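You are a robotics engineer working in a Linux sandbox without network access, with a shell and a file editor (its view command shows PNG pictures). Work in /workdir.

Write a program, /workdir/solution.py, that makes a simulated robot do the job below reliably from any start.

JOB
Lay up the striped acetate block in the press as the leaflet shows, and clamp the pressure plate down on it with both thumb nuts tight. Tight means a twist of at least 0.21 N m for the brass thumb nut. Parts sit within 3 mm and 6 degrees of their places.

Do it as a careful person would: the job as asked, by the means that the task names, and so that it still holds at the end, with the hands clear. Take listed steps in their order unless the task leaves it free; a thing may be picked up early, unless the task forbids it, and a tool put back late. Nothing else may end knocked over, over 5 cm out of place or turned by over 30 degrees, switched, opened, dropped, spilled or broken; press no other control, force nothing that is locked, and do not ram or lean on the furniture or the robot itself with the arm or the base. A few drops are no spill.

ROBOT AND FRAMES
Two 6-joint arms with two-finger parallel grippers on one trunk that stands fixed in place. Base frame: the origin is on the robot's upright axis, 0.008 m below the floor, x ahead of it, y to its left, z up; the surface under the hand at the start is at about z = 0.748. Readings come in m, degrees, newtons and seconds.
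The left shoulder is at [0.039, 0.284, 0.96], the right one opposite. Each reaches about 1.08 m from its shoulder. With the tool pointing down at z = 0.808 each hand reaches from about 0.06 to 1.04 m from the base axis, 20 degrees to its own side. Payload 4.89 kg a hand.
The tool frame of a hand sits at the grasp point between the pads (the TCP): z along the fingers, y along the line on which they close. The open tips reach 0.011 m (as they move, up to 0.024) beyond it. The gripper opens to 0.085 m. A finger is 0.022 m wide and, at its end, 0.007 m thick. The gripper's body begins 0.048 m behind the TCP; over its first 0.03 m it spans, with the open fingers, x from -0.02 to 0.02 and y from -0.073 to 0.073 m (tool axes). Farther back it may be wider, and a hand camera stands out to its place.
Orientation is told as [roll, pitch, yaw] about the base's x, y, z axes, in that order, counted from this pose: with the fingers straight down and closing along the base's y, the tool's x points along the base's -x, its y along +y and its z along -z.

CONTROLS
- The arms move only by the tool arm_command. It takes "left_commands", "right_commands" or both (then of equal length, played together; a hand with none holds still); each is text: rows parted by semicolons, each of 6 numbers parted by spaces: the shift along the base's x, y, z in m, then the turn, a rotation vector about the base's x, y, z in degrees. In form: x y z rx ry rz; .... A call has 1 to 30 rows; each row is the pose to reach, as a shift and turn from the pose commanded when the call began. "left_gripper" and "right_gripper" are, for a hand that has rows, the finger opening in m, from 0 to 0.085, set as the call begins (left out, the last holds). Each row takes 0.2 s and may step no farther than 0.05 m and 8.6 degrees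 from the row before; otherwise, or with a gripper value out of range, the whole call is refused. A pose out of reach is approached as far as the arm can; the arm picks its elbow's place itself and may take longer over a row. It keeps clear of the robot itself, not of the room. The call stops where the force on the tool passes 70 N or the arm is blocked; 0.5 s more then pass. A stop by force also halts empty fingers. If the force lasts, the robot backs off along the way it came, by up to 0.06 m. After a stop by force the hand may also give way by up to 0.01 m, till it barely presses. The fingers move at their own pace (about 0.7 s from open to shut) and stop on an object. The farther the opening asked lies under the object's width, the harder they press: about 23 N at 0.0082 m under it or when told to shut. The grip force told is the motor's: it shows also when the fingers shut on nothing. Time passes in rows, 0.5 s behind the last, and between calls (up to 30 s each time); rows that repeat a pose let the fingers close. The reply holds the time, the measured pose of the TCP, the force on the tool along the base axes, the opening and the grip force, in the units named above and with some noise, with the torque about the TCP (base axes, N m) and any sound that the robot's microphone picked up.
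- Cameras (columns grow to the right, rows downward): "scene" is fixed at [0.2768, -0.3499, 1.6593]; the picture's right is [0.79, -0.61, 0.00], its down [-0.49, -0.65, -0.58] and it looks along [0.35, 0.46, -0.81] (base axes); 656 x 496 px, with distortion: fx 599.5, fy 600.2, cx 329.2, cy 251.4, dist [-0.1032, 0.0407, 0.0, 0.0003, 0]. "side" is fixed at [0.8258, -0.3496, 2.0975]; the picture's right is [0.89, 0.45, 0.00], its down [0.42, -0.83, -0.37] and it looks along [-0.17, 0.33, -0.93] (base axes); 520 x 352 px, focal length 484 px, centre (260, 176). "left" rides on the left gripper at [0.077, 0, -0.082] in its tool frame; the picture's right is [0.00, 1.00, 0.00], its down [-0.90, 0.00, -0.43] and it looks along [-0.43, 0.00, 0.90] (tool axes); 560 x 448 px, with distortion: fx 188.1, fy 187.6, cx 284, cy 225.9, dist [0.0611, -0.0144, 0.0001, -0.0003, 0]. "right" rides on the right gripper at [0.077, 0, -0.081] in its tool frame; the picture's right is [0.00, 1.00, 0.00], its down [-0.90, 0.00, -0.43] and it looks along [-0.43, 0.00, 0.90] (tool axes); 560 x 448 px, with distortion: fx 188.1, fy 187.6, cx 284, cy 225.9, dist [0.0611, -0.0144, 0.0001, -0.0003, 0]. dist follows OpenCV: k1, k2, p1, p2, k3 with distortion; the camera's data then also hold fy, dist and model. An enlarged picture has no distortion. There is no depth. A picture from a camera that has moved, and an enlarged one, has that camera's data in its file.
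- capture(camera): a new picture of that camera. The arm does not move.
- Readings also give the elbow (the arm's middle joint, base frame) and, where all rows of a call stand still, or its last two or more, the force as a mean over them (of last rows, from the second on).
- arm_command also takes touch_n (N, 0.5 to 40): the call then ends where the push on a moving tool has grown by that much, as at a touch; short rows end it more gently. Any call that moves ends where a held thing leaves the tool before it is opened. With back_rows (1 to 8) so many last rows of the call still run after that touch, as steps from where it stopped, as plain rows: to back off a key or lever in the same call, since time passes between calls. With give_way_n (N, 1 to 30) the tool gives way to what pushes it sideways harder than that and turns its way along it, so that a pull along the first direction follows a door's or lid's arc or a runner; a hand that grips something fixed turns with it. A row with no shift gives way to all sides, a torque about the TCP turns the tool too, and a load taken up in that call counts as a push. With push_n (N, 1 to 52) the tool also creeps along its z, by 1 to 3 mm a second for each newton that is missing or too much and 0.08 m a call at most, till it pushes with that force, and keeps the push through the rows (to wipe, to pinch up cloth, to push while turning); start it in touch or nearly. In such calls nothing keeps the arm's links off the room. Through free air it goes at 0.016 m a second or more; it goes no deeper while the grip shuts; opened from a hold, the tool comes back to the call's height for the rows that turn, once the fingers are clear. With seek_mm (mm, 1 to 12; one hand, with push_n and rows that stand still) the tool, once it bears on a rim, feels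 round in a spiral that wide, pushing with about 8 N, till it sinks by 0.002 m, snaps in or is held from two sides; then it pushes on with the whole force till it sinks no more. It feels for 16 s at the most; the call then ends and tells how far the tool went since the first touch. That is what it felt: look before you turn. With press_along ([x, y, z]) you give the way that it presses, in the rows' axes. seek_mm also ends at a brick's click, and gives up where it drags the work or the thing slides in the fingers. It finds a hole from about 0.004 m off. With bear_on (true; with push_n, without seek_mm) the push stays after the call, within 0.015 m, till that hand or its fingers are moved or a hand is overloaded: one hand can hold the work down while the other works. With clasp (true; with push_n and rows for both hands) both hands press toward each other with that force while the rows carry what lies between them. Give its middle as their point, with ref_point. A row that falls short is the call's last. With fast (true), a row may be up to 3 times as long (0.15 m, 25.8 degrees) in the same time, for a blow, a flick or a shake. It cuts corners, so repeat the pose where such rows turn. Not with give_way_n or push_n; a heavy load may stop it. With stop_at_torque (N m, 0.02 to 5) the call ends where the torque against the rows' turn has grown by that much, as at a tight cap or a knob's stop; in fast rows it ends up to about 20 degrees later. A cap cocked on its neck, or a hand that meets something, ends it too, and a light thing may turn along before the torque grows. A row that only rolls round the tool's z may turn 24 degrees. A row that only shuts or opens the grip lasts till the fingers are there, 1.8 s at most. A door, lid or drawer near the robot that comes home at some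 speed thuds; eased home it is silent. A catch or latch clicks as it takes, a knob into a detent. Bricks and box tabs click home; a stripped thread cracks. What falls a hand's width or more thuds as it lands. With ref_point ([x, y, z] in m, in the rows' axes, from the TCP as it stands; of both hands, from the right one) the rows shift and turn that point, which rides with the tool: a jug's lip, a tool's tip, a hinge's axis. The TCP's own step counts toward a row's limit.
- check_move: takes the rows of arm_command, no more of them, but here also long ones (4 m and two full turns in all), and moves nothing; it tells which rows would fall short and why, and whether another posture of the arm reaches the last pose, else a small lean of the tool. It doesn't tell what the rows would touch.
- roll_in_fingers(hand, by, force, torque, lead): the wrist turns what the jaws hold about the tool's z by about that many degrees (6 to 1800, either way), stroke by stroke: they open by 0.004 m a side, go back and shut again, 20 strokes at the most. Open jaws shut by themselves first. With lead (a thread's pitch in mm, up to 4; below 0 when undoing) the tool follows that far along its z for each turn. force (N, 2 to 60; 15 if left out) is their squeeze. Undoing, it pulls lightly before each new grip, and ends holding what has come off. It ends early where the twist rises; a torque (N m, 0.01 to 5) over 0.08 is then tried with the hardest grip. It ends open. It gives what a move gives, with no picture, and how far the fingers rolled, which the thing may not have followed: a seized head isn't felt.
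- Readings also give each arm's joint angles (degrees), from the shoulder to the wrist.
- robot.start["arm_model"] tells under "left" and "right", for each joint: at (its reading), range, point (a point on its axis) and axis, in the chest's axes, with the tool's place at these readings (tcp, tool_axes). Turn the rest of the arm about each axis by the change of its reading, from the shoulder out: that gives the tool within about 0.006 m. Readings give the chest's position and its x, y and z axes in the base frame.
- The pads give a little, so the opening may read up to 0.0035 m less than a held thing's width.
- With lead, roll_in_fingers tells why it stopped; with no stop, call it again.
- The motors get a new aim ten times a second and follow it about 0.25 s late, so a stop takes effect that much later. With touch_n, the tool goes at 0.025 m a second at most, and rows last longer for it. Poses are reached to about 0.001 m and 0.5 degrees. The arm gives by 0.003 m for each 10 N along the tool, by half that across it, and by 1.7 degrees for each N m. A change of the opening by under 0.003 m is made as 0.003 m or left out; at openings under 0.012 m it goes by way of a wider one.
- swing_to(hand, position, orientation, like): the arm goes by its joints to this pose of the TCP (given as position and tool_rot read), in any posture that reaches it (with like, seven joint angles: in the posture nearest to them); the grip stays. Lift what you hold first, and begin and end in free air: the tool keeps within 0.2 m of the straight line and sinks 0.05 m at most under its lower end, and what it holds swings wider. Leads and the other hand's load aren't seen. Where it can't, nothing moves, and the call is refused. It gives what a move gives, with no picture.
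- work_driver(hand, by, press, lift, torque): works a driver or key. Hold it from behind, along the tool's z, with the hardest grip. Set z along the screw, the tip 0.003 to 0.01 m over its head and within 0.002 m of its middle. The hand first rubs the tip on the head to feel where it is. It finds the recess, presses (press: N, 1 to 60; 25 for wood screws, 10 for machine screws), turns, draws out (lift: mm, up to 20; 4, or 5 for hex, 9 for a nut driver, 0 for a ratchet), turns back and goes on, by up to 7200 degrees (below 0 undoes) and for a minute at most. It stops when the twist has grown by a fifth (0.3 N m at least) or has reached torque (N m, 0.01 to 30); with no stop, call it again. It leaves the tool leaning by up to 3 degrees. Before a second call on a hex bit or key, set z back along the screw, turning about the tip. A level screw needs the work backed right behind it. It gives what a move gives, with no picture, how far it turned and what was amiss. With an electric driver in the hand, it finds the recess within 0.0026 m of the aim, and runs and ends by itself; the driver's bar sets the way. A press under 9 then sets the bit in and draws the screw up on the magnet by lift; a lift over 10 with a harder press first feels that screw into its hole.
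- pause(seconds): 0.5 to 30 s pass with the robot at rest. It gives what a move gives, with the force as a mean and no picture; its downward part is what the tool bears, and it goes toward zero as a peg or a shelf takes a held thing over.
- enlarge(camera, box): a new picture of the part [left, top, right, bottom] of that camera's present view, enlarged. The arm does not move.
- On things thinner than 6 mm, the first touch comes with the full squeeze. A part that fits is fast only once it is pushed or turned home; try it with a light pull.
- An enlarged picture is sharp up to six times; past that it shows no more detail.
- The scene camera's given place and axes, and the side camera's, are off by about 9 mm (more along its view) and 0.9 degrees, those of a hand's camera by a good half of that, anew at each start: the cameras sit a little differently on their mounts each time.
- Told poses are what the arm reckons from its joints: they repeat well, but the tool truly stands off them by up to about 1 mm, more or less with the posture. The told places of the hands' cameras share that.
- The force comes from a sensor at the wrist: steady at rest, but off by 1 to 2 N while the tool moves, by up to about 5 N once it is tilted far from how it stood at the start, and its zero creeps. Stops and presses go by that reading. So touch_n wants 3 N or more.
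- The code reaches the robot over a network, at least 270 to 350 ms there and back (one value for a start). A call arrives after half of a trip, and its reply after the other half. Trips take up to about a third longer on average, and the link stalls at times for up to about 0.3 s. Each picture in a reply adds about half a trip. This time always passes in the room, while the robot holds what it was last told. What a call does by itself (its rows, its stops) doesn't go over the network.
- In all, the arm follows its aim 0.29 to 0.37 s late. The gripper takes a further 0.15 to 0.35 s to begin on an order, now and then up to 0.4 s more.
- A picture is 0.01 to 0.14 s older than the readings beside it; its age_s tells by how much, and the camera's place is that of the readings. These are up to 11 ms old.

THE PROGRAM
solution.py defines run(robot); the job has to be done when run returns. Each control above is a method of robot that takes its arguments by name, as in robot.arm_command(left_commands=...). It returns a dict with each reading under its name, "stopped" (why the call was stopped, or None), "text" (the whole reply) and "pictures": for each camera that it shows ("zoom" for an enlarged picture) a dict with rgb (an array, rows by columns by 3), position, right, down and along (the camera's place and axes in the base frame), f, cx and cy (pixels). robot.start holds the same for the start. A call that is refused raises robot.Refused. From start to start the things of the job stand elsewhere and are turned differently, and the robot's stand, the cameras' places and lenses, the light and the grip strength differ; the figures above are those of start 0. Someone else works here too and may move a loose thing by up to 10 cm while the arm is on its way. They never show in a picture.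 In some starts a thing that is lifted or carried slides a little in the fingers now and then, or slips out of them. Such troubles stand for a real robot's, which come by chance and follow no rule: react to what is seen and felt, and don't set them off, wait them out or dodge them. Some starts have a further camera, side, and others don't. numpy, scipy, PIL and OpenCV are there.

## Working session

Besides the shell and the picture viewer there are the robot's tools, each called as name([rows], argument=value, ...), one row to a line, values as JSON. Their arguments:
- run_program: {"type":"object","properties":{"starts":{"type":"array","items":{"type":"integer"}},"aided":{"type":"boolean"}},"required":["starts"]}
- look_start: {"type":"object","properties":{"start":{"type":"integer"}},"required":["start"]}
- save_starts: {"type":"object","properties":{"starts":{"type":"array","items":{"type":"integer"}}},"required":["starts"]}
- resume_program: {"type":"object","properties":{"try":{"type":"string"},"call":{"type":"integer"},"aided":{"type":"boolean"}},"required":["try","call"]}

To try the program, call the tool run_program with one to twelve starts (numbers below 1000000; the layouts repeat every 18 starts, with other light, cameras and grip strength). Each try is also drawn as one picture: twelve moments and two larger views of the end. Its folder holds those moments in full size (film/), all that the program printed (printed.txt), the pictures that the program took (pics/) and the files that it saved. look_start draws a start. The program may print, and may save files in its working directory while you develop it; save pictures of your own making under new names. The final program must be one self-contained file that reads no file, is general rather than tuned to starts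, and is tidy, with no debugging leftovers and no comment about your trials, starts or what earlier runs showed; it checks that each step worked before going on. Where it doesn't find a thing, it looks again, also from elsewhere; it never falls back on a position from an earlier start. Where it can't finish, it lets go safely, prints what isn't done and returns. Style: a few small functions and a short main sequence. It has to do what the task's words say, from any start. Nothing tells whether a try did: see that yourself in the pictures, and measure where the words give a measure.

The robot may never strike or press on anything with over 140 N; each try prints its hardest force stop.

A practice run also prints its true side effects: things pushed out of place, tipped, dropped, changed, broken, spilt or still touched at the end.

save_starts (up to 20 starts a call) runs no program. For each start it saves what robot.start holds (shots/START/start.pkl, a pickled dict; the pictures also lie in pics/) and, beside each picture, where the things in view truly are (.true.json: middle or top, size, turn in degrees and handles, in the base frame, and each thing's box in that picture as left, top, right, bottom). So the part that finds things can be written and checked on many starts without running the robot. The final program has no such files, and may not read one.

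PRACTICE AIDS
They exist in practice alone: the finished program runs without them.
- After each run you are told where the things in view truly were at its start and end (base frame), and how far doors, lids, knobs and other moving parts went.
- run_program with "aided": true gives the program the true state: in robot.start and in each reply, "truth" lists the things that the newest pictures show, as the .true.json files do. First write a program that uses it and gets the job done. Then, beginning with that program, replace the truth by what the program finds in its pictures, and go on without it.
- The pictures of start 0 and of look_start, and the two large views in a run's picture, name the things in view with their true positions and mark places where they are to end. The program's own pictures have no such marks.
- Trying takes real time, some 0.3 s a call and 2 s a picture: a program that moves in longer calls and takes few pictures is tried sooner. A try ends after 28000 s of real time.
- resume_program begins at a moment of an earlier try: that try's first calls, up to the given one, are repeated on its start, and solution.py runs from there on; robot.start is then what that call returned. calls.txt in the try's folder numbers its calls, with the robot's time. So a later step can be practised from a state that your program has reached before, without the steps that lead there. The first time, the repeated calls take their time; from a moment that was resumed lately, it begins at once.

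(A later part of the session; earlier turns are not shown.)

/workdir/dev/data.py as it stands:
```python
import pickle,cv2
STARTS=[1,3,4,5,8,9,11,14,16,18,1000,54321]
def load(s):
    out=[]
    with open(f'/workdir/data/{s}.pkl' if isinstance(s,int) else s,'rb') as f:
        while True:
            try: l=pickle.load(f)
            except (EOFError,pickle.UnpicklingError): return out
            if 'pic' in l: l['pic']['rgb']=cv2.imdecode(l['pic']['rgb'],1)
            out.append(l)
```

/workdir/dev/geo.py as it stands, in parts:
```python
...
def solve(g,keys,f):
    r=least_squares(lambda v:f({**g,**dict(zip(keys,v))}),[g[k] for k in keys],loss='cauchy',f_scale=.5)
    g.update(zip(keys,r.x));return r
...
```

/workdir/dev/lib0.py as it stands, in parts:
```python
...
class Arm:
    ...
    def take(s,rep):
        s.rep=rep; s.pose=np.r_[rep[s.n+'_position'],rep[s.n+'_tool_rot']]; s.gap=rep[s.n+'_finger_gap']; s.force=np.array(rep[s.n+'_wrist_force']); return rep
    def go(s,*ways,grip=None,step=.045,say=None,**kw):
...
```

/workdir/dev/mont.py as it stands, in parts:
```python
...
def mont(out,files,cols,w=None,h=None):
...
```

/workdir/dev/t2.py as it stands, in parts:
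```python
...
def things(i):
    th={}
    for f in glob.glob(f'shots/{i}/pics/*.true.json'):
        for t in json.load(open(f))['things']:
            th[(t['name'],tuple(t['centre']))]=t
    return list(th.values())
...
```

View /workdir/v/a.png

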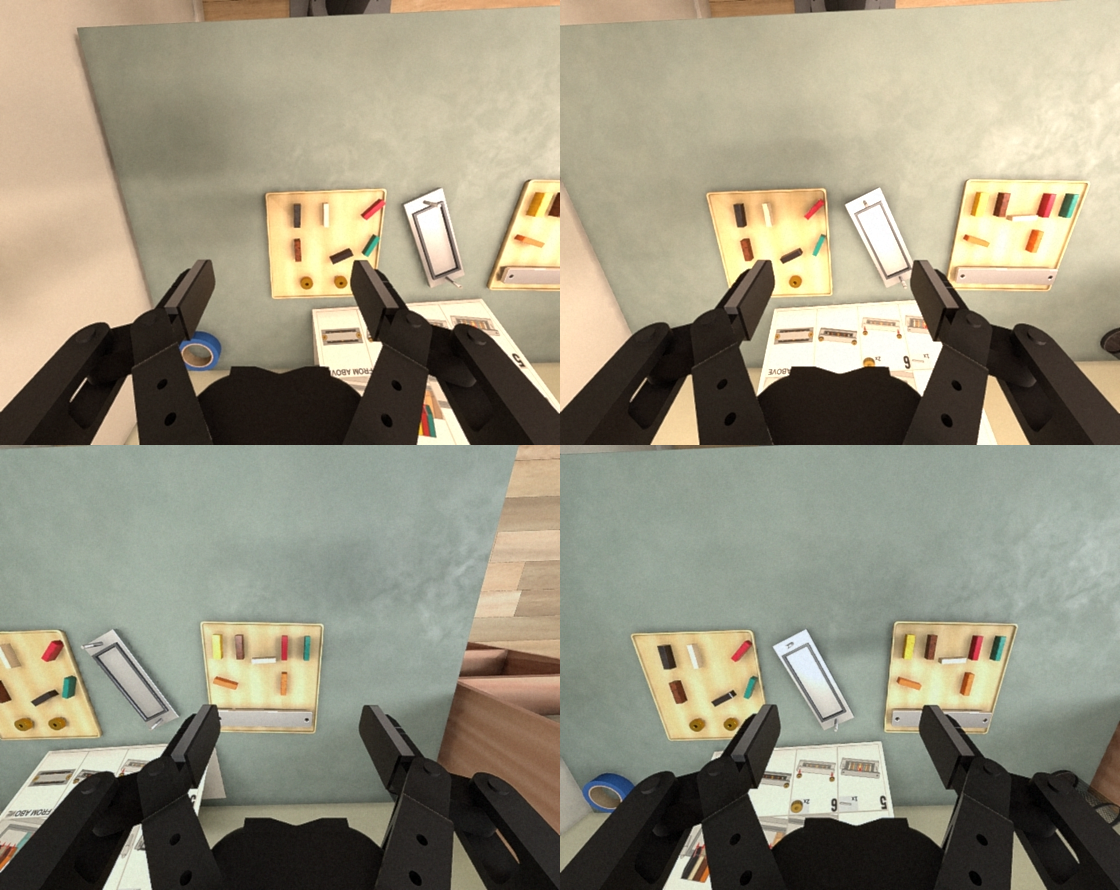

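View /workdir/v/b.png

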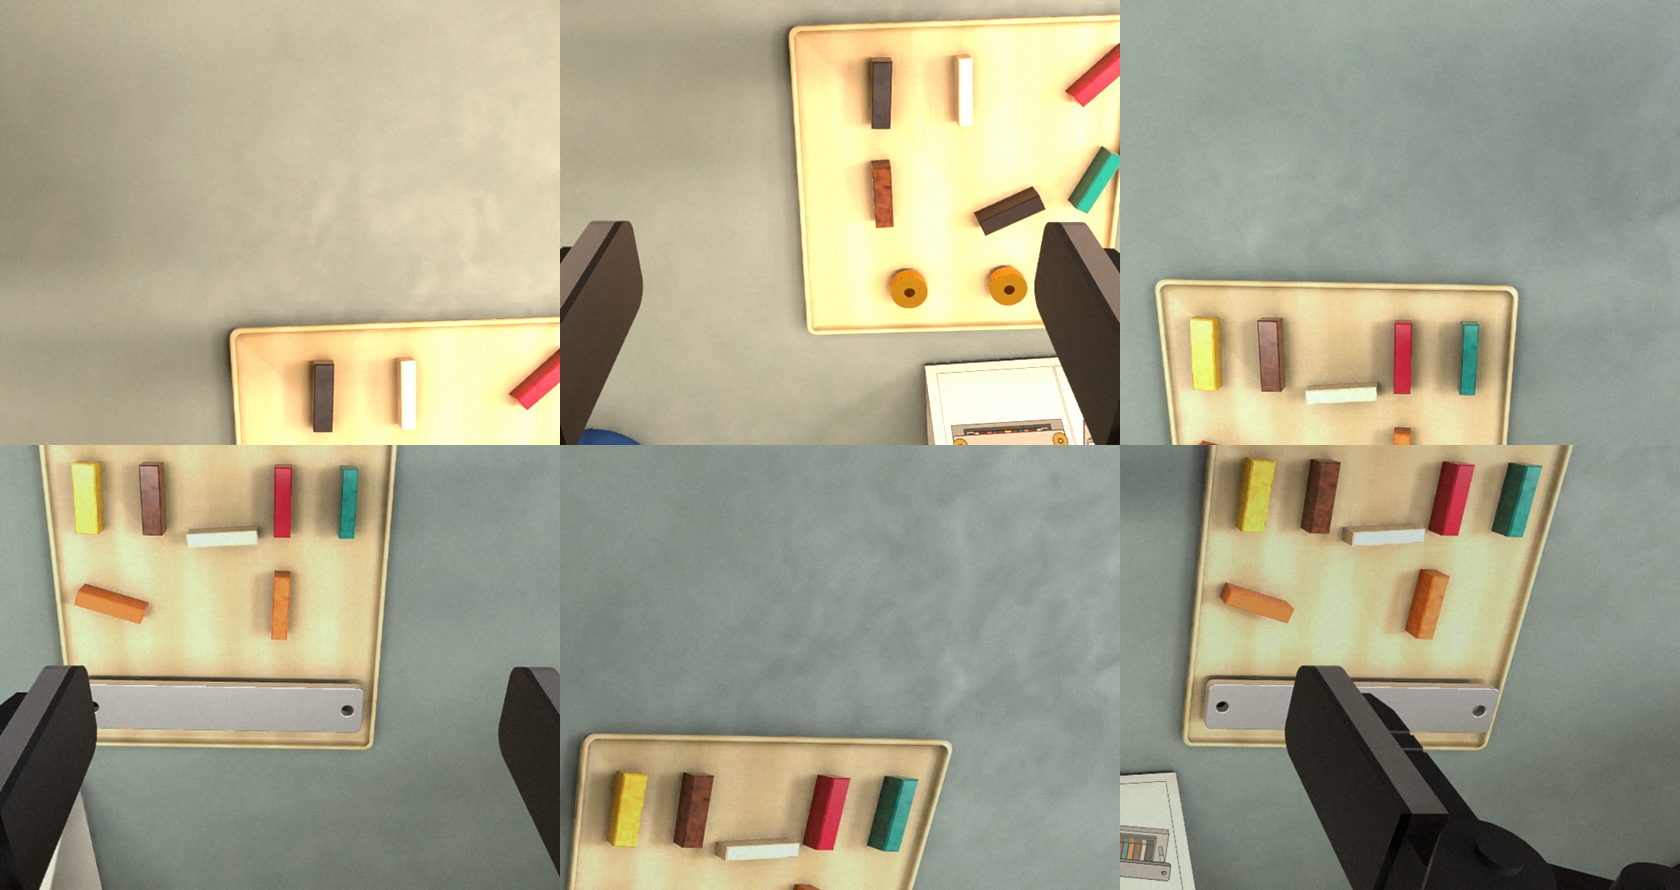

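```bash
mkdir -p /workdir/src && cd /workdir && cat > src/a_geo.py <<'E'
import itertools
import cv2
import numpy as np
from scipy.ndimage import gaussian_filter1d, maximum_filter
from scipy.optimize import linear_sum_assignment
from scipy.spatial.transform import Rotation

X, Y, Z = AXES = np.eye(3)
CHAMFER = 0.8


def frame(position=(0, 0, 0), yaw=0, pitch=0, roll=0):
    pose = np.eye(4)
    pose[:3, :3] = Rotation.from_euler('xyz', [roll, pitch, yaw], degrees=True).as_matrix()
    pose[:3, 3] = position
    return pose


def to_world(pose, points):
    return np.asarray(points) @ pose[:3, :3].T + pose[:3, 3]


def to_local(pose, points):
    return (points - pose[:3, 3]) @ pose[:3, :3]


def yaw_of(pose):
    return np.degrees(np.arctan2(-pose[0, 1], pose[1, 1]))


def wrap(angle, period=180):
    return (angle + period / 2) % period - period / 2


def norm(vectors):
    return np.linalg.norm(vectors, axis=-1)


def tip_depth(gap):
    """How far the fingertips reach beyond the TCP at this opening."""
    return np.interp(gap, [0, 14, 30, 40, 50, 56, 70, 85], [24.4, 24.6, 23.9, 22.8, 21.3, 20.2, 16.6, 11.1])


def box_edges(size, centre=(0, 0, 0), step=3):
    """Samples along a box's edges: point, tangent, and the normals of the two faces that meet there."""
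    size, rows = np.array(size, float), []
    for axis, s, t in itertools.product(range(3), (-1, 1), (-1, 1)):
        a, b, c = np.roll(AXES, -axis, axis=0)
        for u in np.linspace(-1, 1, int(min(size[axis] / step, 24)) + 2)[1:-1]:
            rows.append((centre + (u * a + s * b + t * c) * size / 2, a, s * b, t * c))
    return np.array(rows)


def ring_edges(radius, centre, face=None, count=16):
    """Samples along a level circle: the rim of a cylinder's given face, or else a mark seen all round."""
    spokes = [np.cos(a) * X + np.sin(a) * Y for a in np.arange(count) * 2 * np.pi / count]
    return np.array([(centre + radius * n, np.cross(Z, n), *((Z, -Z) if face is None else (n, face))) for n in spokes])


def hidden(eye, points, boxes):
    """Which points have one of the boxes (pose, size) between them and the eye."""
    result = np.zeros(len(points), bool)
    for pose, size in boxes:
        start = to_local(pose, eye)
        half = np.array(size) / 2
        cuts = (np.array([-half, half])[:, None] - start) / (to_local(pose, points) - start + 1e-9)
        enter, leave = cuts.min(0).max(1), cuts.max(0).min(1)
        result |= (enter < leave) & (enter < 1) & (leave > 0)
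    return result


def hand_boxes(hand, gap):
    """The fingers, their links and the gripper's body, a little oversize."""
    tip, boxes = -tip_depth(gap), [(hand @ frame((0, 0, 80)), (76, 90, 64))]
    for side in (-1, 1):
        boxes.append((hand @ frame((0, side * (gap / 2 + 4.5), tip + 19)), (24, 10, 40)))
        boxes.append((hand @ frame((0, side * (gap / 2 + 12), tip + 35)), (24, 20, 40)))
        boxes.append((hand @ frame((0, side * (gap / 4 + 28), tip + 68)), (40, 56 + gap / 4, 60)))
    return boxes


class View:
    """A pinhole picture with its camera's pose and the boxes that stand in its way."""

    def __init__(self, picture, mount, blockers):
        self.rgb = picture['rgb'].astype(np.float32)
        told = frame(np.array(picture['position']) * 1000)
        told[:3, :3] = np.transpose([picture[axis] for axis in ('right', 'down', 'along')])
        self.camera, self.blockers = told @ mount, blockers
        self.eye, self.f = self.camera[:3, 3], picture['f']
        self.centre = np.array([picture['cx'], picture['cy']]) - 0.5

    def project(self, points):
        local = to_local(self.camera, points)
        return local[..., :2] / np.maximum(local[..., 2:], 1) * self.f + self.centre

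    def colours(self, points):
        return cv2.remap(self.rgb, self.project(points).astype(np.float32), None, cv2.INTER_LINEAR,
                         borderMode=cv2.BORDER_REPLICATE)

    def shows(self, points, blockers=()):
        pixels = self.project(points)
        inside = ((pixels > 4) & (pixels < np.array(self.rgb.shape[1::-1]) - 5)).all(1)
        return inside & ~hidden(self.eye, points, [*self.blockers, *blockers])


def outline(view, edges, pose, blockers):
    """The visible silhouette: its points, tangents and outward directions across the line of sight."""
    points, tangents, first, second = (edges @ pose[:3, :3].T).swapaxes(0, 1)
    points = points + pose[:3, 3]
    sight = points - view.eye
    across = np.cross(tangents, sight)
    across /= norm(across)[:, None] * np.where((across * (first + second)).sum(1) < 0, -1, 1)[:, None]
    keep = ((first * sight).sum(1) * (second * sight).sum(1) < 0) & view.shows(points, blockers)
    bevel = CHAMFER * np.minimum((across * first).sum(1), (across * second).sum(1)).clip(0)
    return (points - across * bevel[:, None])[keep], tangents[keep], across[keep]


def edge_profiles(views, edges, pose, blockers, steps):
    """Edge strength in half-pixel steps across the silhouette, and how far each pose change moves it."""
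    strengths, levers = [], []
    for view in views:
        points, tangents, across = outline(view, edges, pose, blockers)
        if not len(points):
            continue
        pixel = 1 / norm(view.project(points + across) - view.project(points))[:, None]
        line = points[:, None] + np.arange(-steps, steps + 1)[:, None] * (across * pixel / 2)[:, None]
        colours = np.mean([view.colours(line + (k * pixel * tangents)[:, None]) for k in range(-2, 3)], axis=0)
        strengths.append(2 * norm(gaussian_filter1d(colours, 1.6, axis=1, order=1, mode='nearest')))
        local = across @ pose[:3, :3]
        levers.append(np.c_[local, np.radians(np.cross(to_local(pose, points), local))] * 2 / pixel)
    return (np.concatenate(strengths), np.concatenate(levers)) if levers else (np.zeros((0, 2 * steps + 1)), np.zeros((0, 6)))


def nudged(pose, change):
    return pose @ frame(change[:3], *change[:2:-1])


TRIALS = np.random.default_rng(0).normal(size=(6000, 6)) * np.linspace(0, 1, 6000)[:, None] ** 0.25


def fit(views, edges, start, spread, blockers=(), info=None):
    """Lays a shape on the pictures' edges, near start and as far off as spread (mm, degrees; own axes) allows.

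    Returns its pose and the share of its outline that lies on an edge."""
    spread = np.array(spread, float) + 1e-6
    strength, lever = edge_profiles(views, edges, start, blockers, 90)
    if len(lever) < 12:
        return start, 0
    merit = gaussian_filter1d(np.sqrt(strength), 2.5, axis=1)
    merit[:, [0, -1]] = np.median(merit)
    moves = (TRIALS * spread @ lever.T + 90.5).astype(int).clip(0, 180)
    change = TRIALS[merit[np.arange(len(lever)), moves].mean(1).argmax()] * spread
    for steps in (14, 10, 7, 7):
        strength, lever = edge_profiles(views, edges, nudged(start, change), blockers, steps)
        if len(lever) < 12:
            return start, 0
        peak = strength[:, 1:-1].argmax(1) + 1
        before, top, after = (strength[np.arange(len(peak)), peak + k] for k in (-1, 0, 1))
        offset = peak - steps + ((after - before) / (2 * (2 * top - before - after).clip(1e-6))).clip(-1, 1)
        wanted = offset + lever @ change
        for scale in np.linspace(steps / 2, 1.5, 5):
            miss = wanted - lever @ change
            weight = (top / 8).clip(0, 1) ** 2 / (1 + (miss / scale) ** 2) ** 2 / 9
            change = np.linalg.solve(lever.T * weight @ lever + np.diag(spread ** -2), lever.T * weight @ wanted)
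    if info is not None: info.update(miss=miss, top=top, lever=lever)
    return nudged(start, change), np.mean((abs(miss) < 2.5) & (top > 3))
E
cat > dev/vt.py <<'E'
import sys,glob
sys.path.insert(0,'/workdir/dev')
from data import *;from mont import mont
for f in sorted(glob.glob('/workdir/src/[a-z]_*.py')): exec(compile(open(f).read(),f,'exec'))
np.set_printoptions(precision=2,suppress=True,linewidth=200)
def handpose(l): p=l['pose'];return frame(p[:3]*1000,p[5],p[4],p[3])
def mkview(l,mount=np.eye(4),block=True): return View(l['pic'],mount,hand_boxes(handpose(l),l['gap']*1000) if block else [])
def draw(view,items,k=2,img=None):
    im=cv2.resize(view.rgb[...,::-1].astype(np.uint8),None,fx=k,fy=k,interpolation=cv2.INTER_CUBIC) if img is None else img
    for it in items:
        edges,pose=it[:2];bl=it[2] if len(it)>2 else ()
        p=outline(view,edges,pose,bl)[0]
        for u in (view.project(p)+.5)*k-.5: cv2.circle(im,tuple(int(round(v*16)) for v in u),16 if k>1 else 8,(255,0,255),-1,cv2.LINE_AA,4)
        if len(it)>3 and len(p): cv2.putText(im,it[3],tuple(int(v) for v in view.project(pose[:3,3])*k+[12,0]),0,.45,(255,0,0),1,cv2.LINE_AA)
    return im
def six(T): return np.r_[T[:3,3],Rotation.from_matrix(T[:3,:3]).as_euler('xyz',degrees=True)]
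E
cat > /tmp/a.py <<'E'
exec(open('/workdir/dev/vt.py').read())
D=load(3);ims=[]
for i in (0,1):
    l=D[i];v=mkview(l,block=False);g=l['gap']*1000
    e=np.concatenate([box_edges((22,7,37.5),(0,s*(g/2+3.5),-tip_depth(g)+18.75),1.5) for s in(-1,1)])
    ims.append(draw(v,[(e,handpose(l))],k=1.6))
for i in (6,30):
    l=D[i];v=mkview(l);yy,xx=np.mgrid[:445,:560]
    P=to_world(v.camera,np.c_[(xx.ravel()-v.centre[0])/v.f,(yy.ravel()-v.centre[1])/v.f,np.ones(xx.size)]*300)
    m=~v.shows(P).reshape(xx.shape);im=v.rgb[...,::-1].copy();im[m]=im[m]*.7+[70,0,0];ims.append(cv2.resize(im.astype(np.uint8),None,fx=1.6,fy=1.6))
mont('v/a.png',ims,2)
E
python /tmp/a.py; python - <<'E'
import sys;sys.path.insert(0,'/workdir/dev')
from t2 import things
print([[t['yaw'] for t in things(i) if t['name']=='acetate press'][0] for i in range(18)])
print(sorted(set(t['name'] for i in range(18) for t in things(i))))
E
```

```text
[168.0, -153.0, 33.0, -40.0, -20.0, -81.0, 127.0, -91.0, 153.0, 19.0, 23.0, -114.0, 10.0, -27.0, 158.0, -145.0, -10.0, 171.0]
['acetate press', 'black acetate bar', 'brass thumb nut', 'brown acetate bar', 'cream acetate bar', 'orange acetate bar', 'pressure plate', 'red acetate bar', 'teal acetate bar', 'yellow acetate bar']
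```

View /workdir/v/a.png

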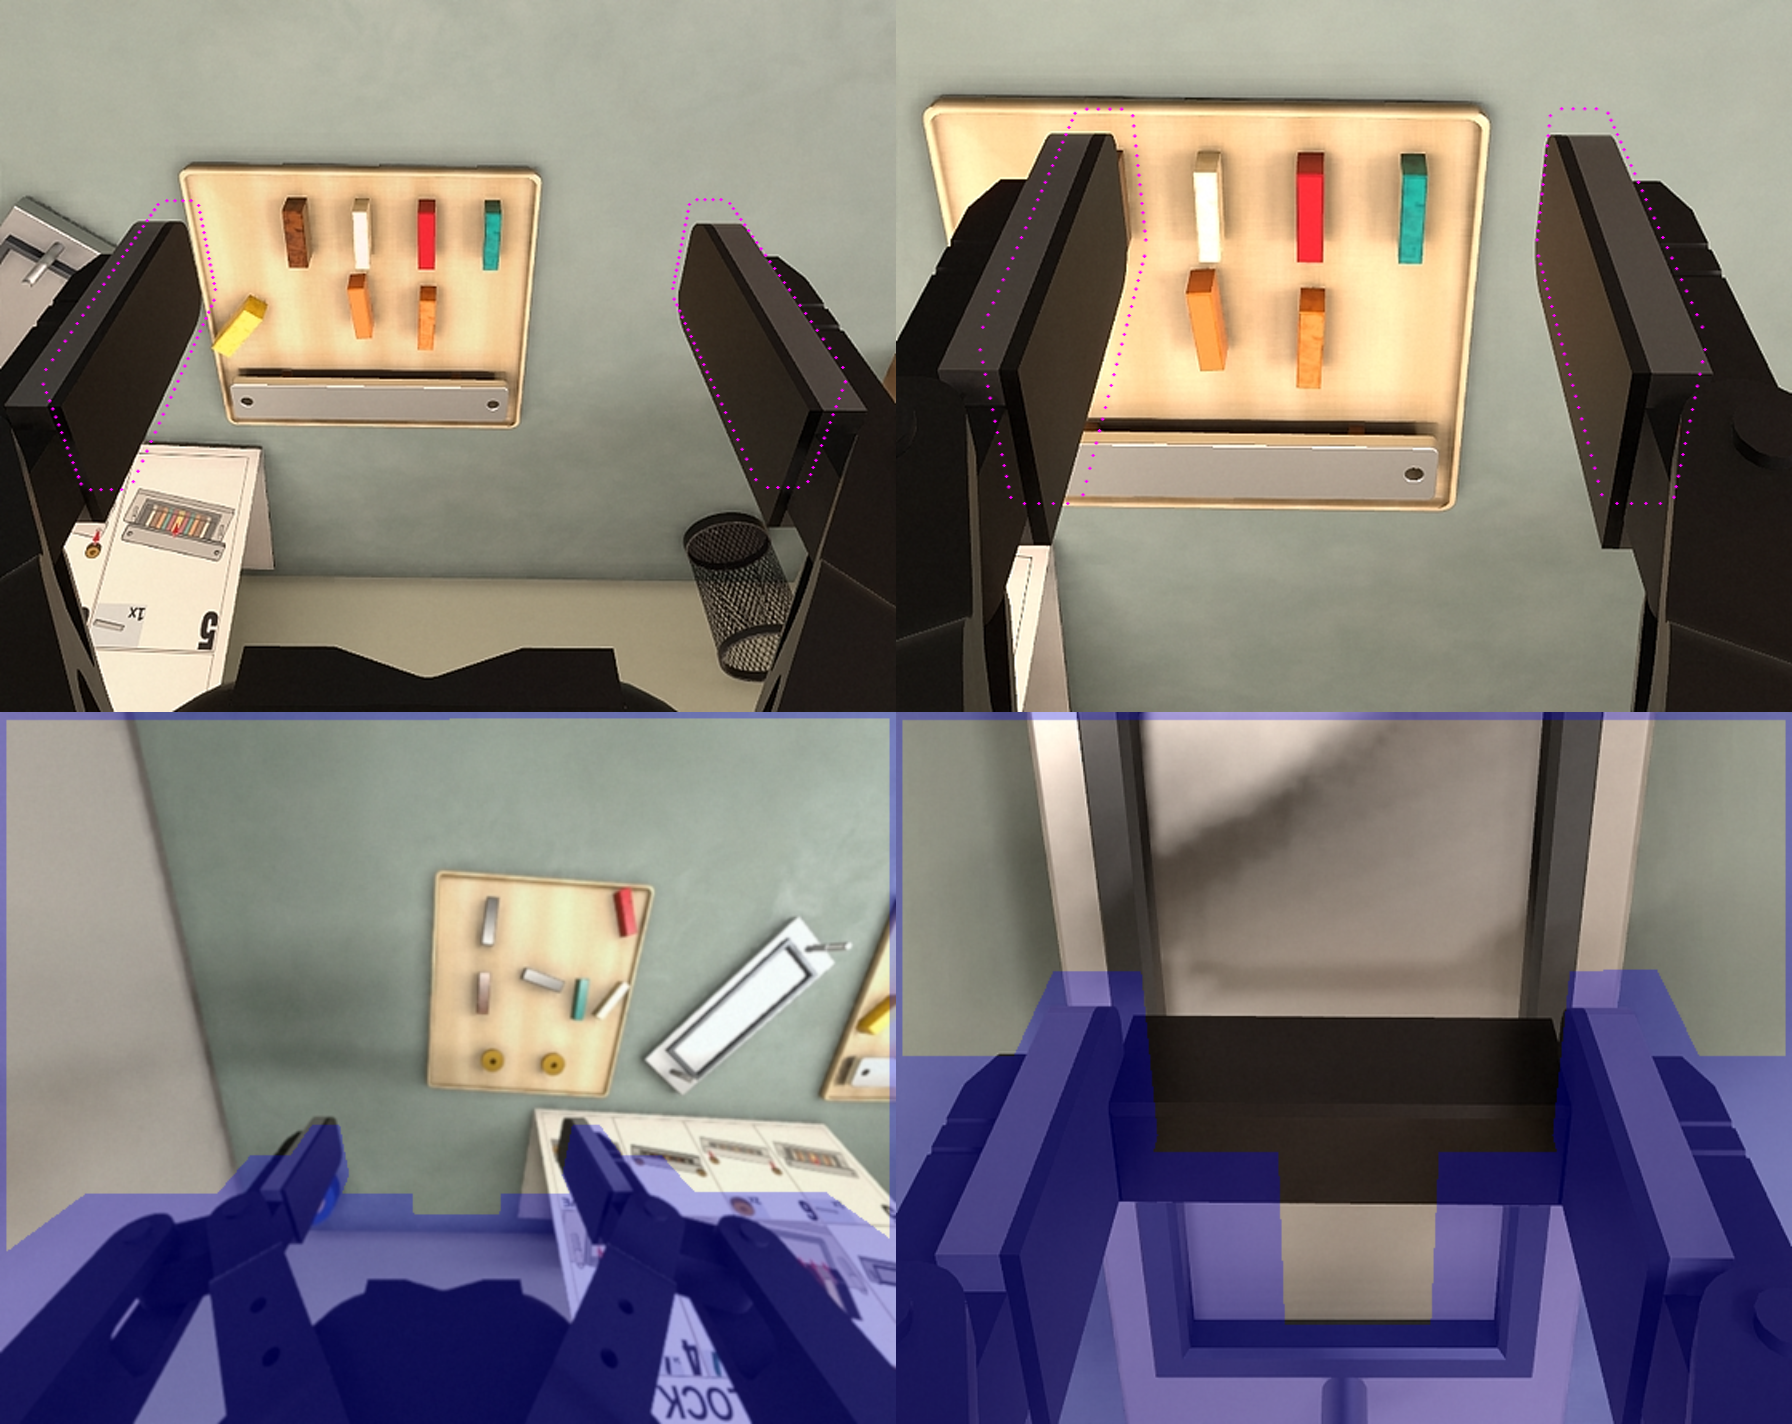

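```bash
cd /workdir && python - <<'E'
s=open('src/a_geo.py').read()
s=s.replace("np.interp(gap, [0, 14, 30, 40, 50, 56, 70, 85], [24.4, 24.6, 23.9, 22.8, 21.3, 20.2, 16.6, 11.1])","np.sqrt(57.15 ** 2 - (gap / 2 - 5.3) ** 2) - 32.35")
a=s.index('def hand_boxes');b=s.index('class View')
s=s[:a]+'''def hand_boxes(hand, gap):
    """The gripper's body, fingers and links, a little oversize."""
    tip, boxes = -tip_depth(gap), [(hand @ frame((0, 0, 80)), (62, 90, 64))]
    for side in (-1, 1):
        for out, up, size in ((3.8, 19, (23, 8.6, 39)), (9, 34, (17, 14, 40)), (22, 60, (34, 44, 44))):
            boxes.append((hand @ frame((0, side * (gap / 2 + out), tip + up)), size))
    return boxes


'''+s[b:]
a=s.index('def edge_profiles')
s=s[:a]+'''def edge_profiles(views, edges, pose, blockers, spread, steps):
    """Edge strength in steps across the silhouette, and by how many steps each pose change moves it."""
    strengths, levers = [np.zeros((0, 2 * steps + 1))], [np.zeros((0, 6))]
    for view in views:
        points, tangents, across = outline(view, edges, pose, blockers)
        if len(points):
            local = across @ pose[:3, :3]
            lever = np.c_[local, np.radians(np.cross(to_local(pose, points), local))]
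            pixel = 1 / norm(view.project(points + across) - view.project(points))[:, None]
            step = np.maximum(pixel / 2, norm(lever * spread)[:, None] / 12)
            line = points[:, None] + np.arange(-steps, steps + 1)[:, None] * (across * step)[:, None]
            colours = np.mean([view.colours(line + (k * pixel * tangents)[:, None]) for k in range(-2, 3)], axis=0)
            strengths.append(2 * norm(gaussian_filter1d(colours, 1.6, axis=1, order=1, mode='nearest')))
            levers.append(lever / step)
    return np.concatenate(strengths), np.concatenate(levers)


def nudged(pose, change):
    return pose @ frame(change[:3], *change[:2:-1])


TRIALS = np.random.default_rng(0).normal(size=(4000, 6)) * np.linspace(0, 2, 4000)[:, None] ** 0.25


def fit(views, edges, start, spread, blockers=(), info=None):
    """Lays a shape on the pictures' edges, as far from start as spread (mm, degrees; its own axes) allows.

    Returns its pose and the share of its outline that lies on an edge."""
    spread = np.array(spread, float) + 1e-6
    strength, lever = edge_profiles(views, edges, start, blockers, spread, 40)
    if len(lever) < 12:
        return start, 0
    merit, change = gaussian_filter1d(np.sqrt(strength), 1.5, axis=1), np.zeros(6)
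    for trials in (TRIALS * spread, TRIALS[::4] * spread / 3):
        moves = ((change + trials) @ lever.T + 40.5).astype(int).clip(0, 80)
        change = change + trials[merit[np.arange(len(lever)), moves].mean(1).argmax()]
    for coarse, steps in ((0.8, 8), (0.3, 8), (0, 8), (0, 7)):
        strength, lever = edge_profiles(views, edges, nudged(start, change), blockers, spread * coarse, steps)
        if len(lever) < 12:
            return start, 0
        peak = strength[:, 1:-1].argmax(1) + 1
        before, top, after = (strength[np.arange(len(peak)), peak + k] for k in (-1, 0, 1))
        offset = peak - steps + ((after - before) / (2 * (2 * top - before - after).clip(1e-6))).clip(-1, 1)
        wanted = offset + lever @ change
        for scale in np.linspace(4, 2, 4):
            weight = (top / 8).clip(0, 1) ** 2 / (1 + ((wanted - lever @ change) / scale) ** 2) ** 2 / 9
            change = np.linalg.solve(lever.T * weight @ lever + np.diag(spread ** -2), lever.T * weight @ wanted)
    if info is not None: info.update(miss=wanted - lever @ change, top=top, lever=lever)
    return nudged(start, change), np.mean((abs(wanted - lever @ change) < 2.5) & (top > 3))
'''
open('src/a_geo.py','w').write(s)
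E
cat > /tmp/a.py <<'E'
exec(open('/workdir/dev/vt.py').read())
def line(a,b,n=10):
    a,b=np.array(a,float),np.array(b,float);return np.array([(p,(b-a)/norm(b-a),Z,-Z) for p in np.linspace(a,b,n)])
def fingers(g,P):
    t=-tip_depth(g);o=[]
    for s in(-1,1):
        y=g/2
        o+=[line((11,s*(y+2),t+P[0]),(11,s*(y+6),t+P[0])),line((-8,s*(y+P[1]),t),(8,s*(y+P[1]),t)),line((-11,s*(y+P[2]),t+4),(-11,s*(y+P[2]),t+32)),line((11,s*(y+P[3]),t+2),(11,s*(y+P[3]),t+8))]
    return np.concatenate(o)
import pickle
DD={s:load(s)[:6] for s in STARTS}
P=np.array([0,0,0,7.5])
for it in range(4):
  res=[];M={}
  for s in STARTS:
    for k in(0,3):
        D=DD[s][k:k+3];row=[]
        for l in D:
            v=mkview(l,block=False);e=fingers(l['gap']*1000,P)
            T=np.linalg.inv(v.camera)@handpose(l);e=e@T[:3,:3].T;e[:,0]+=T[:3,3]
            info={};pose,q=fit([v],e,v.camera,[3.5,3.5,3.5,.35,.35,.35],info=info)
            m=np.linalg.inv(pose)@v.camera;row.append((six(m),round(q,2)));M[s,k,len(row)]=m
            if len(info['miss'])==80:
                p,t,ac=outline(v,e,pose,());ac=ac@handpose(l)[:3,:3]
                d=(info['miss']/norm(info['lever'][:,:3])).reshape(2,4,10);ac=ac.reshape(2,4,10,3)
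                res.append([np.median(d[:,0]/ac[:,0,:,2])]+[np.median(d[:,j]/ac[:,j,:,1]*[[-1],[1]]) for j in(1,2,3)])
        if it==3: print(s,k,*row)
  res=np.array(res);print(P,np.median(res,0),res.std(0),np.mean([six(m) for m in M.values()],0),np.std([six(m) for m in M.values()],0));P=P+np.median(res,0)*[0,1,1,1]
pickle.dump(M,open('/tmp/M.pkl','wb'))
E
python /tmp/a.py | sed 's/array//g;s/np.float64//g'
```

```text
[0.  0.  0.  7.5] [ 0.01 -0.01 -0.01 -0.01] [0.39 0.15 0.17 0.17] [ 0.08 -1.8  -0.71  0.04 -0.01  0.02] [3.6  7.98 4.93 0.17 0.19 0.17]
[ 0.   -0.01 -0.01  7.49] [ 0.01 -0.01 -0.02 -0.01] [0.37 0.15 0.19 0.17] [ 0.09 -1.85 -0.64  0.04 -0.01  0.01] [3.6  7.97 4.9  0.17 0.2  0.16]
[ 0.   -0.02 -0.03  7.48] [ 0.03 -0.   -0.03 -0.01] [0.36 0.14 0.16 0.16] [ 0.03 -1.75 -0.68  0.03 -0.01  0.  ] [3.56 7.85 5.04 0.17 0.2  0.17]
1 0 (([-3.19,  9.93,  4.75, -0.16,  0.02, -0.  ]), (0.32)) (([-3.74,  5.57,  2.63, -0.19,  0.28, -0.11]), (0.52)) (([-2.74, -8.37, -0.05,  0.2 , -0.03,  0.02]), (0.26))
1 3 (([ 0.84, 12.79,  2.72, -0.23,  0.05, -0.08]), (0.32)) (([ 1.26,  4.9 , -1.2 , -0.04, -0.19,  0.17]), (0.54)) (([ 0.59, -8.33, -4.61,  0.17,  0.01,  0.03]), (0.3))
3 0 (([  0.27, -11.91,  -1.51,   0.23,   0.03,   0.2 ]), (0.31)) (([  1.57, -18.71,  -6.52,   0.31,  -0.1 ,  -0.01]), (0.28)) (([ 2.27, -6.68, -5.75,  0.13, -0.04,  0.13]), (0.54))
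3 3 (([ 2.46, -8.35, -8.53,  0.11,  0.05, -0.09]), (0.29)) (([ 7.16, -3.2 , -4.57,  0.01,  0.15, -0.03]), (0.49)) (([ 2.02, -2.79, -3.83,  0.06,  0.06,  0.01]), (0.36))
4 0 (([-10.59,   4.36,   0.92,  -0.08,  -0.51,  -0.2 ]), (0.44)) (([-1.98, 11.18, -0.7 , -0.25, -0.05, -0.04]), (0.15)) (([-10.18,   6.1 ,   2.04,  -0.18,  -0.68,   0.3 ]), (0.54))
4 3 (([-0.5 ,  5.76, -3.92, -0.17, -0.  , -0.07]), (0.22)) (([-2.87, -1.95,  9.97, -0.03, -0.63,  0.19]), (0.65)) (([-2.23,  6.84, -6.48, -0.2 , -0.08, -0.16]), (0.42))
5 0 (([  1.54, -12.37,   1.48,   0.25,   0.08,   0.24]), (0.29)) (([ 1.66,  1.85,  8.6 , -0.12,  0.17, -0.33]), (0.5)) (([ 2.08, -6.2 ,  5.  ,  0.17,  0.04, -0.01]), (0.35))
5 3 (([-3.77, -9.49, -5.61,  0.15, -0.03,  0.26]), (0.48)) (([-4.39,  7.92,  3.45, -0.21,  0.2 , -0.16]), (0.52)) (([-4.15, -8.5 , -2.54,  0.18,  0.02,  0.06]), (0.25))
8 0 (([-6.67,  1.94, -7.09, -0.18, -0.3 ,  0.09]), (0.42)) (([-4.73, -9.97,  1.89,  0.24, -0.02, -0.03]), (0.34)) (([10.87, -3.99,  2.99,  0.13,  0.3 ,  0.04]), (0.41))
8 3 (([-2.19, 14.57,  7.59, -0.26, -0.02,  0.06]), (0.34)) (([ 1.17, -7.71,  0.3 ,  0.23,  0.18, -0.22]), (0.35)) (([-1.99, -7.16, -2.59,  0.16, -0.03, -0.03]), (0.26))
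9 0 (([  0.78, -12.06,  -0.48,   0.23,   0.01,  -0.1 ]), (0.35)) (([ 0.6 ,  3.91,  6.43,  0.12,  0.05, -0.24]), (0.66)) (([ 0.94, -7.59, -0.69,  0.17, -0.  , -0.15]), (0.39))
9 3 (([ 4.72,  8.85,  0.01, -0.18,  0.07, -0.07]), (0.42)) (([ 3.84,  1.58, -3.3 , -0.08,  0.36,  0.18]), (0.55)) (([ 4.32, -6.03, -4.37,  0.12,  0.1 ,  0.06]), (0.39))
11 0 (([ 0.94,  4.17, -6.31, -0.07, -0.16,  0.15]), (0.41)) (([ 1.15, -1.21, -8.44, -0.02, -0.22, -0.24]), (0.57)) (([-7.21,  1.18, -1.75, -0.04, -0.13,  0.06]), (0.3))
11 3 (([-2.16, 14.39,  4.57, -0.27, -0.12, -0.  ]), (0.39)) (([-1.26,  5.22,  2.53, -0.15, -0.26,  0.33]), (0.59)) (([-1.96, -8.26, -1.98,  0.19, -0.02, -0.01]), (0.32))
14 0 (([ -0.3 , -10.08,  -8.96,   0.14,  -0.02,  -0.06]), (0.41)) (([ 0.01,  6.67, -1.45, -0.01, -0.07, -0.17]), (0.52)) (([-0.18, -4.25, -1.89,  0.09, -0.07, -0.04]), (0.26))
14 3 (([ 5.49,  1.11, -3.48,  0.06, -0.09,  0.16]), (0.36)) (([-1.61,  6.52, -6.44, -0.22, -0.02,  0.  ]), (0.34)) (([ 2.6 ,  8.48, -6.59, -0.25, -0.05,  0.05]), (0.52))
16 0 (([ -0.23, -10.05, -11.5 ,   0.12,  -0.03,  -0.08]), (0.4)) (([-0.22,  6.27, -3.24, -0.09,  0.33,  0.06]), (0.46)) (([ 0.28, -8.78, -1.55,  0.19, -0.  ,  0.02]), (0.29))
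16 3 (([  0.47, -16.33,   2.08,   0.35,  -0.07,  -0.25]), (0.44)) (([0.83, 1.36, 9.66, 0.16, 0.07, 0.41]), (0.4)) (([  1.55, -10.1 ,  -0.2 ,   0.21,  -0.03,   0.4 ]), (0.42))
18 0 (([-3.36,  3.96, -8.68, -0.16, -0.09,  0.05]), (0.28)) (([ 1.08, -3.45, -9.83,  0.07,  0.38, -0.25]), (0.54)) (([ 3.88, -5.52,  5.57,  0.19,  0.25, -0.04]), (0.35))
18 3 (([-1.21, -8.49,  2.59,  0.18, -0.05, -0.11]), (0.29)) (([ 3.1 ,  6.09, -7.69, -0.12, -0.3 , -0.05]), (0.38)) (([-1.37, -3.7 ,  5.95,  0.13, -0.02,  0.08]), (0.34))
1000 0 (([ 0.18, -8.72, -7.27,  0.13,  0.02,  0.06]), (0.3)) (([ 0.06,  8.09, -0.53, -0.08,  0.26,  0.45]), (0.62)) (([ 1.4 , -8.66, -4.98,  0.16, -0.01,  0.06]), (0.4))
1000 3 (([  3.86, -14.07,  -1.37,   0.27,   0.07,  -0.25]), (0.38)) (([ 2.54,  3.35,  6.92, -0.16,  0.46, -0.15]), (0.52)) (([ 3.57, -5.66,  5.46,  0.18,  0.06, -0.05]), (0.32))
54321 0 (([ 2.97, -9.71, -3.42,  0.16,  0.05, -0.22]), (0.32)) (([ 1.68,  6.54,  3.9 , -0.19,  0.37, -0.52]), (0.49)) (([ 2.98, -6.  ,  1.4 ,  0.16, -0.06,  0.02]), (0.32))
54321 3 (([-2.65, -6.53,  3.2 ,  0.17, -0.02,  0.1 ]), (0.29)) (([-1.58,  1.71,  7.2 , -0.06, -0.43,  0.  ]), (0.52)) (([-2.72, -9.97, -2.88,  0.23, -0.29,  0.26]), (0.4))
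[ 0.   -0.02 -0.06  7.47] [-0.   -0.   -0.02 -0.01] [0.35 0.14 0.17 0.16] [-0.03 -1.77 -0.87  0.03 -0.01  0.  ] [3.48 7.87 5.05 0.17 0.21 0.18]
```

```bash
cd /workdir && sed -i 's/((11,s\*(y+2),t+P\[0\]),(11,/((-11,s*(y+2),t+P[0]),(-11,/; s/line((-11,s\*(y+P\[2\]),t+4),(-11,/line((11,s*(y+P[2]),t+4),(11,/; s/line((11,s\*(y+P\[3\]),t+2),(11,/line((-11,s*(y+P[3]),t+2),(-11,/' /tmp/a.py && python /tmp/a.py | sed 's/array//g;s/np.float64//g;s/[(),]//g'
```

```text
[0.  0.  0.  7.5] [ 0.03 -0.06  0.52  0.01] [0.14 0.32 0.23 0.13] [-0.3  -1.54  1.08  0.05 -0.02 -0.05] [3.32 3.28 4.57 0.07 0.1  0.27]
[ 0.   -0.06  0.52  7.51] [ 0.03 -0.03  0.05 -0.01] [0.1  0.35 0.1  0.1 ] [-0.35 -1.37  0.71  0.08 -0.02 -0.05] [3.26 3.35 4.84 0.1  0.14 0.29]
[ 0.   -0.09  0.58  7.49] [ 0.02 -0.    0.02 -0.  ] [0.1  0.35 0.1  0.07] [-0.36 -1.42  0.76  0.05 -0.02 -0.04] [3.27 3.34 4.94 0.1  0.14 0.29]
1 0 [-2.94 -0.36  1.11  0.03 -0.17 -0.33] 0.79 [-3.25 -0.65 -0.19 -0.04  0.04 -0.13] 0.99 [-3.04 -0.97 -3.2  -0.01 -0.13 -0.04] 0.75
1 3 [ 0.88 -0.35 -1.93  0.11 -0.01 -0.06] 0.79 [ 1.14 -0.52 -3.44  0.03 -0.16 -0.11] 0.99 [ 0.59 -1.15 -6.73 -0.04  0.13 -0.08] 0.76
3 0 [ 1.01 -2.97  5.63  0.06 -0.14 -0.31] 0.79 [ 1.54 -2.75  4.9   0.01 -0.15 -0.2 ] 0.95 [ 1.03 -3.11  2.05  0.04  0.14 -0.17] 0.74
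3 3 [ 2.13  3.55 -2.71 -0.02  0.08 -0.08] 0.78 [ 2.21  3.23 -4.29 -0.12 -0.   -0.17] 0.91 [ 2.18  3.   -6.24 -0.14  0.05 -0.09] 0.75
4 0 [-11.     0.54   0.64  -0.03  -0.37   0.36] 0.85 [-11.64   0.07  -0.52  -0.07  -0.11   0.38] 0.91 [-11.93   6.69  -1.54  -0.15  -0.28   0.1 ] 0.24
4 3 [-4.15 -7.22  9.2   0.26 -0.18 -0.29] 0.76 [-4.34 -7.53  7.66  0.15 -0.09 -0.24] 0.98 [-4.28 -8.16  4.51  0.18 -0.2  -0.14] 0.75
5 0 [ 1.78 -2.81  7.9   0.08 -0.1  -0.41] 0.78 [ 2.24 -3.38  6.45  0.02 -0.08 -0.32] 0.98 [ 1.98 -3.72  3.78  0.05  0.1  -0.23] 0.79
5 3 [-3.66  2.02  1.19  0.09 -0.17 -0.36] 0.79 [-3.87  1.75  0.31  0.08 -0.07 -0.34] 0.98 [-3.71  1.11 -2.14 -0.06 -0.21 -0.35] 0.75
8 0 [-0.7  -4.91  5.33  0.19 -0.1  -0.14] 0.75 [-0.82 -5.33  3.41  0.06  0.01 -0.04] 0.98 [-0.58 -5.75  0.69  0.09 -0.13  0.03] 0.8
8 3 [-2.02  1.47  2.31  0.11 -0.08 -0.16] 0.79 [-2.33  1.23  0.24 -0.04  0.03 -0.11] 0.98 [-2.09  0.77 -2.65 -0.06 -0.12 -0.  ] 0.75
9 0 [ 0.81 -0.68  6.39  0.15 -0.06 -0.18] 0.78 [ 0.77 -1.53  4.5   0.   -0.02 -0.18] 0.98 [ 0.68 -1.93  1.55  0.01  0.05 -0.08] 0.66
9 3 [ 4.41 -3.33 -5.25  0.13  0.25  0.49] 0.79 [ 4.45 -3.34 -5.69  0.11  0.2   0.48] 0.98 [ 4.64 -6.15 -2.64  0.1   0.1   0.34] 0.61
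11 0 [  0.88  -6.73 -10.56   0.1   -0.19  -0.61] 0.89 [  0.9   -6.97 -11.47   0.1   -0.21  -0.63] 0.96 [ 0.12 -6.16 -6.49  0.1   0.03 -0.29] 0.61
11 3 [-1.88  0.62  1.09  0.13  0.    0.33] 0.8 [-2.01  0.22  0.1   0.09  0.06  0.29] 0.98 [-1.87 -0.59 -3.62 -0.05 -0.06  0.2 ] 0.75
14 0 [-0.4   1.71 -2.75  0.06 -0.12 -0.45] 0.9 [ 0.12  1.51 -3.64 -0.02 -0.11 -0.02] 0.99 [-0.17  1.   -6.8  -0.08  0.02  0.01] 0.74
14 3 [-0.66 -6.18  7.26  0.21  0.09  0.12] 0.75 [-0.72 -6.11  6.62  0.2   0.18  0.16] 0.89 [-0.52 -6.75  4.33  0.12  0.06  0.15] 0.75
16 0 [ 0.14  1.45 -4.41  0.06  0.1   0.46] 0.78 [ 0.14  1.18 -5.47  0.02  0.24  0.51] 0.96 [ 0.51  0.55 -8.83 -0.08  0.05  0.44] 0.76
16 3 [-1.43 -5.54  1.    0.15  0.12  0.27] 0.64 [ 0.77 -3.61  6.48  0.16  0.23  0.51] 0.8 [ 0.82 -4.8   4.71  0.08  0.09  0.22] 0.75
18 0 [ 4.18 -3.93  7.56  0.21  0.01 -0.13] 0.78 [ 4.9  -4.15  6.46  0.15 -0.17 -0.07] 0.99 [ 3.82  1.54  0.88 -0.03  0.14  0.4 ] 0.52
18 3 [-0.68  2.75  8.56  0.01 -0.23 -0.06] 0.74 [-0.97  2.42  8.74  0.03 -0.36 -0.52] 0.99 [-1.42  1.85  5.94 -0.03 -0.07 -0.46] 0.74
1000 0 [ 0.24  2.92 -1.33 -0.1   0.13  0.28] 0.79 [ 0.05  2.99 -2.71 -0.12  0.28  0.4 ] 0.99 [ 0.85  2.74 -5.67 -0.11 -0.07  0.29] 0.78
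1000 3 [ 3.23 -2.15  5.04  0.06  0.16 -0.25] 0.78 [ 3.27 -1.94  4.65  0.06  0.11 -0.3 ] 0.98 [ 3.4  -2.55  1.95  0.01  0.11 -0.23] 0.75
54321 0 [ 2.59  1.74  2.96  0.02  0.02 -0.38] 0.78 [ 2.39  1.34  1.71 -0.04  0.07 -0.33] 0.98 [ 2.58  0.87 -1.12 -0.07  0.02 -0.23] 0.74
54321 3 [-2.51 -3.75  6.08  0.21 -0.09  0.1 ] 0.78 [-2.3  -3.57  4.92  0.13 -0.12  0.06] 0.98 [-2.49 -4.26  1.7   0.06 -0.05  0.11] 0.69
[ 0.   -0.09  0.59  7.49] [0.02 0.   0.   0.  ] [0.13 0.35 0.1  0.07] [-0.36 -1.44  0.76  0.04 -0.02 -0.04] [3.28 3.34 4.94 0.09 0.14 0.29]
```

```bash
cd /workdir && cat > /tmp/b.py <<'E'
exec(open('/workdir/dev/vt.py').read())
D=load(3);ims=[]
for i,(x0,y0) in ((1,(10,60)),(2,(100,60))):
    im=D[i]['pic']['rgb'][y0:y0+320,x0:x0+200,::-1];im=(255*(im/255.)**.5).astype(np.uint8);ims.append(cv2.resize(im,None,fx=3,fy=3,interpolation=cv2.INTER_CUBIC))
mont('v/a.png',ims,2);print([l['gap'] for l in D[:6]])
E
python /tmp/b.py
```

```text
[0.0852, 0.0504, 0.0204, 0.0852, 0.0504, 0.02]
```

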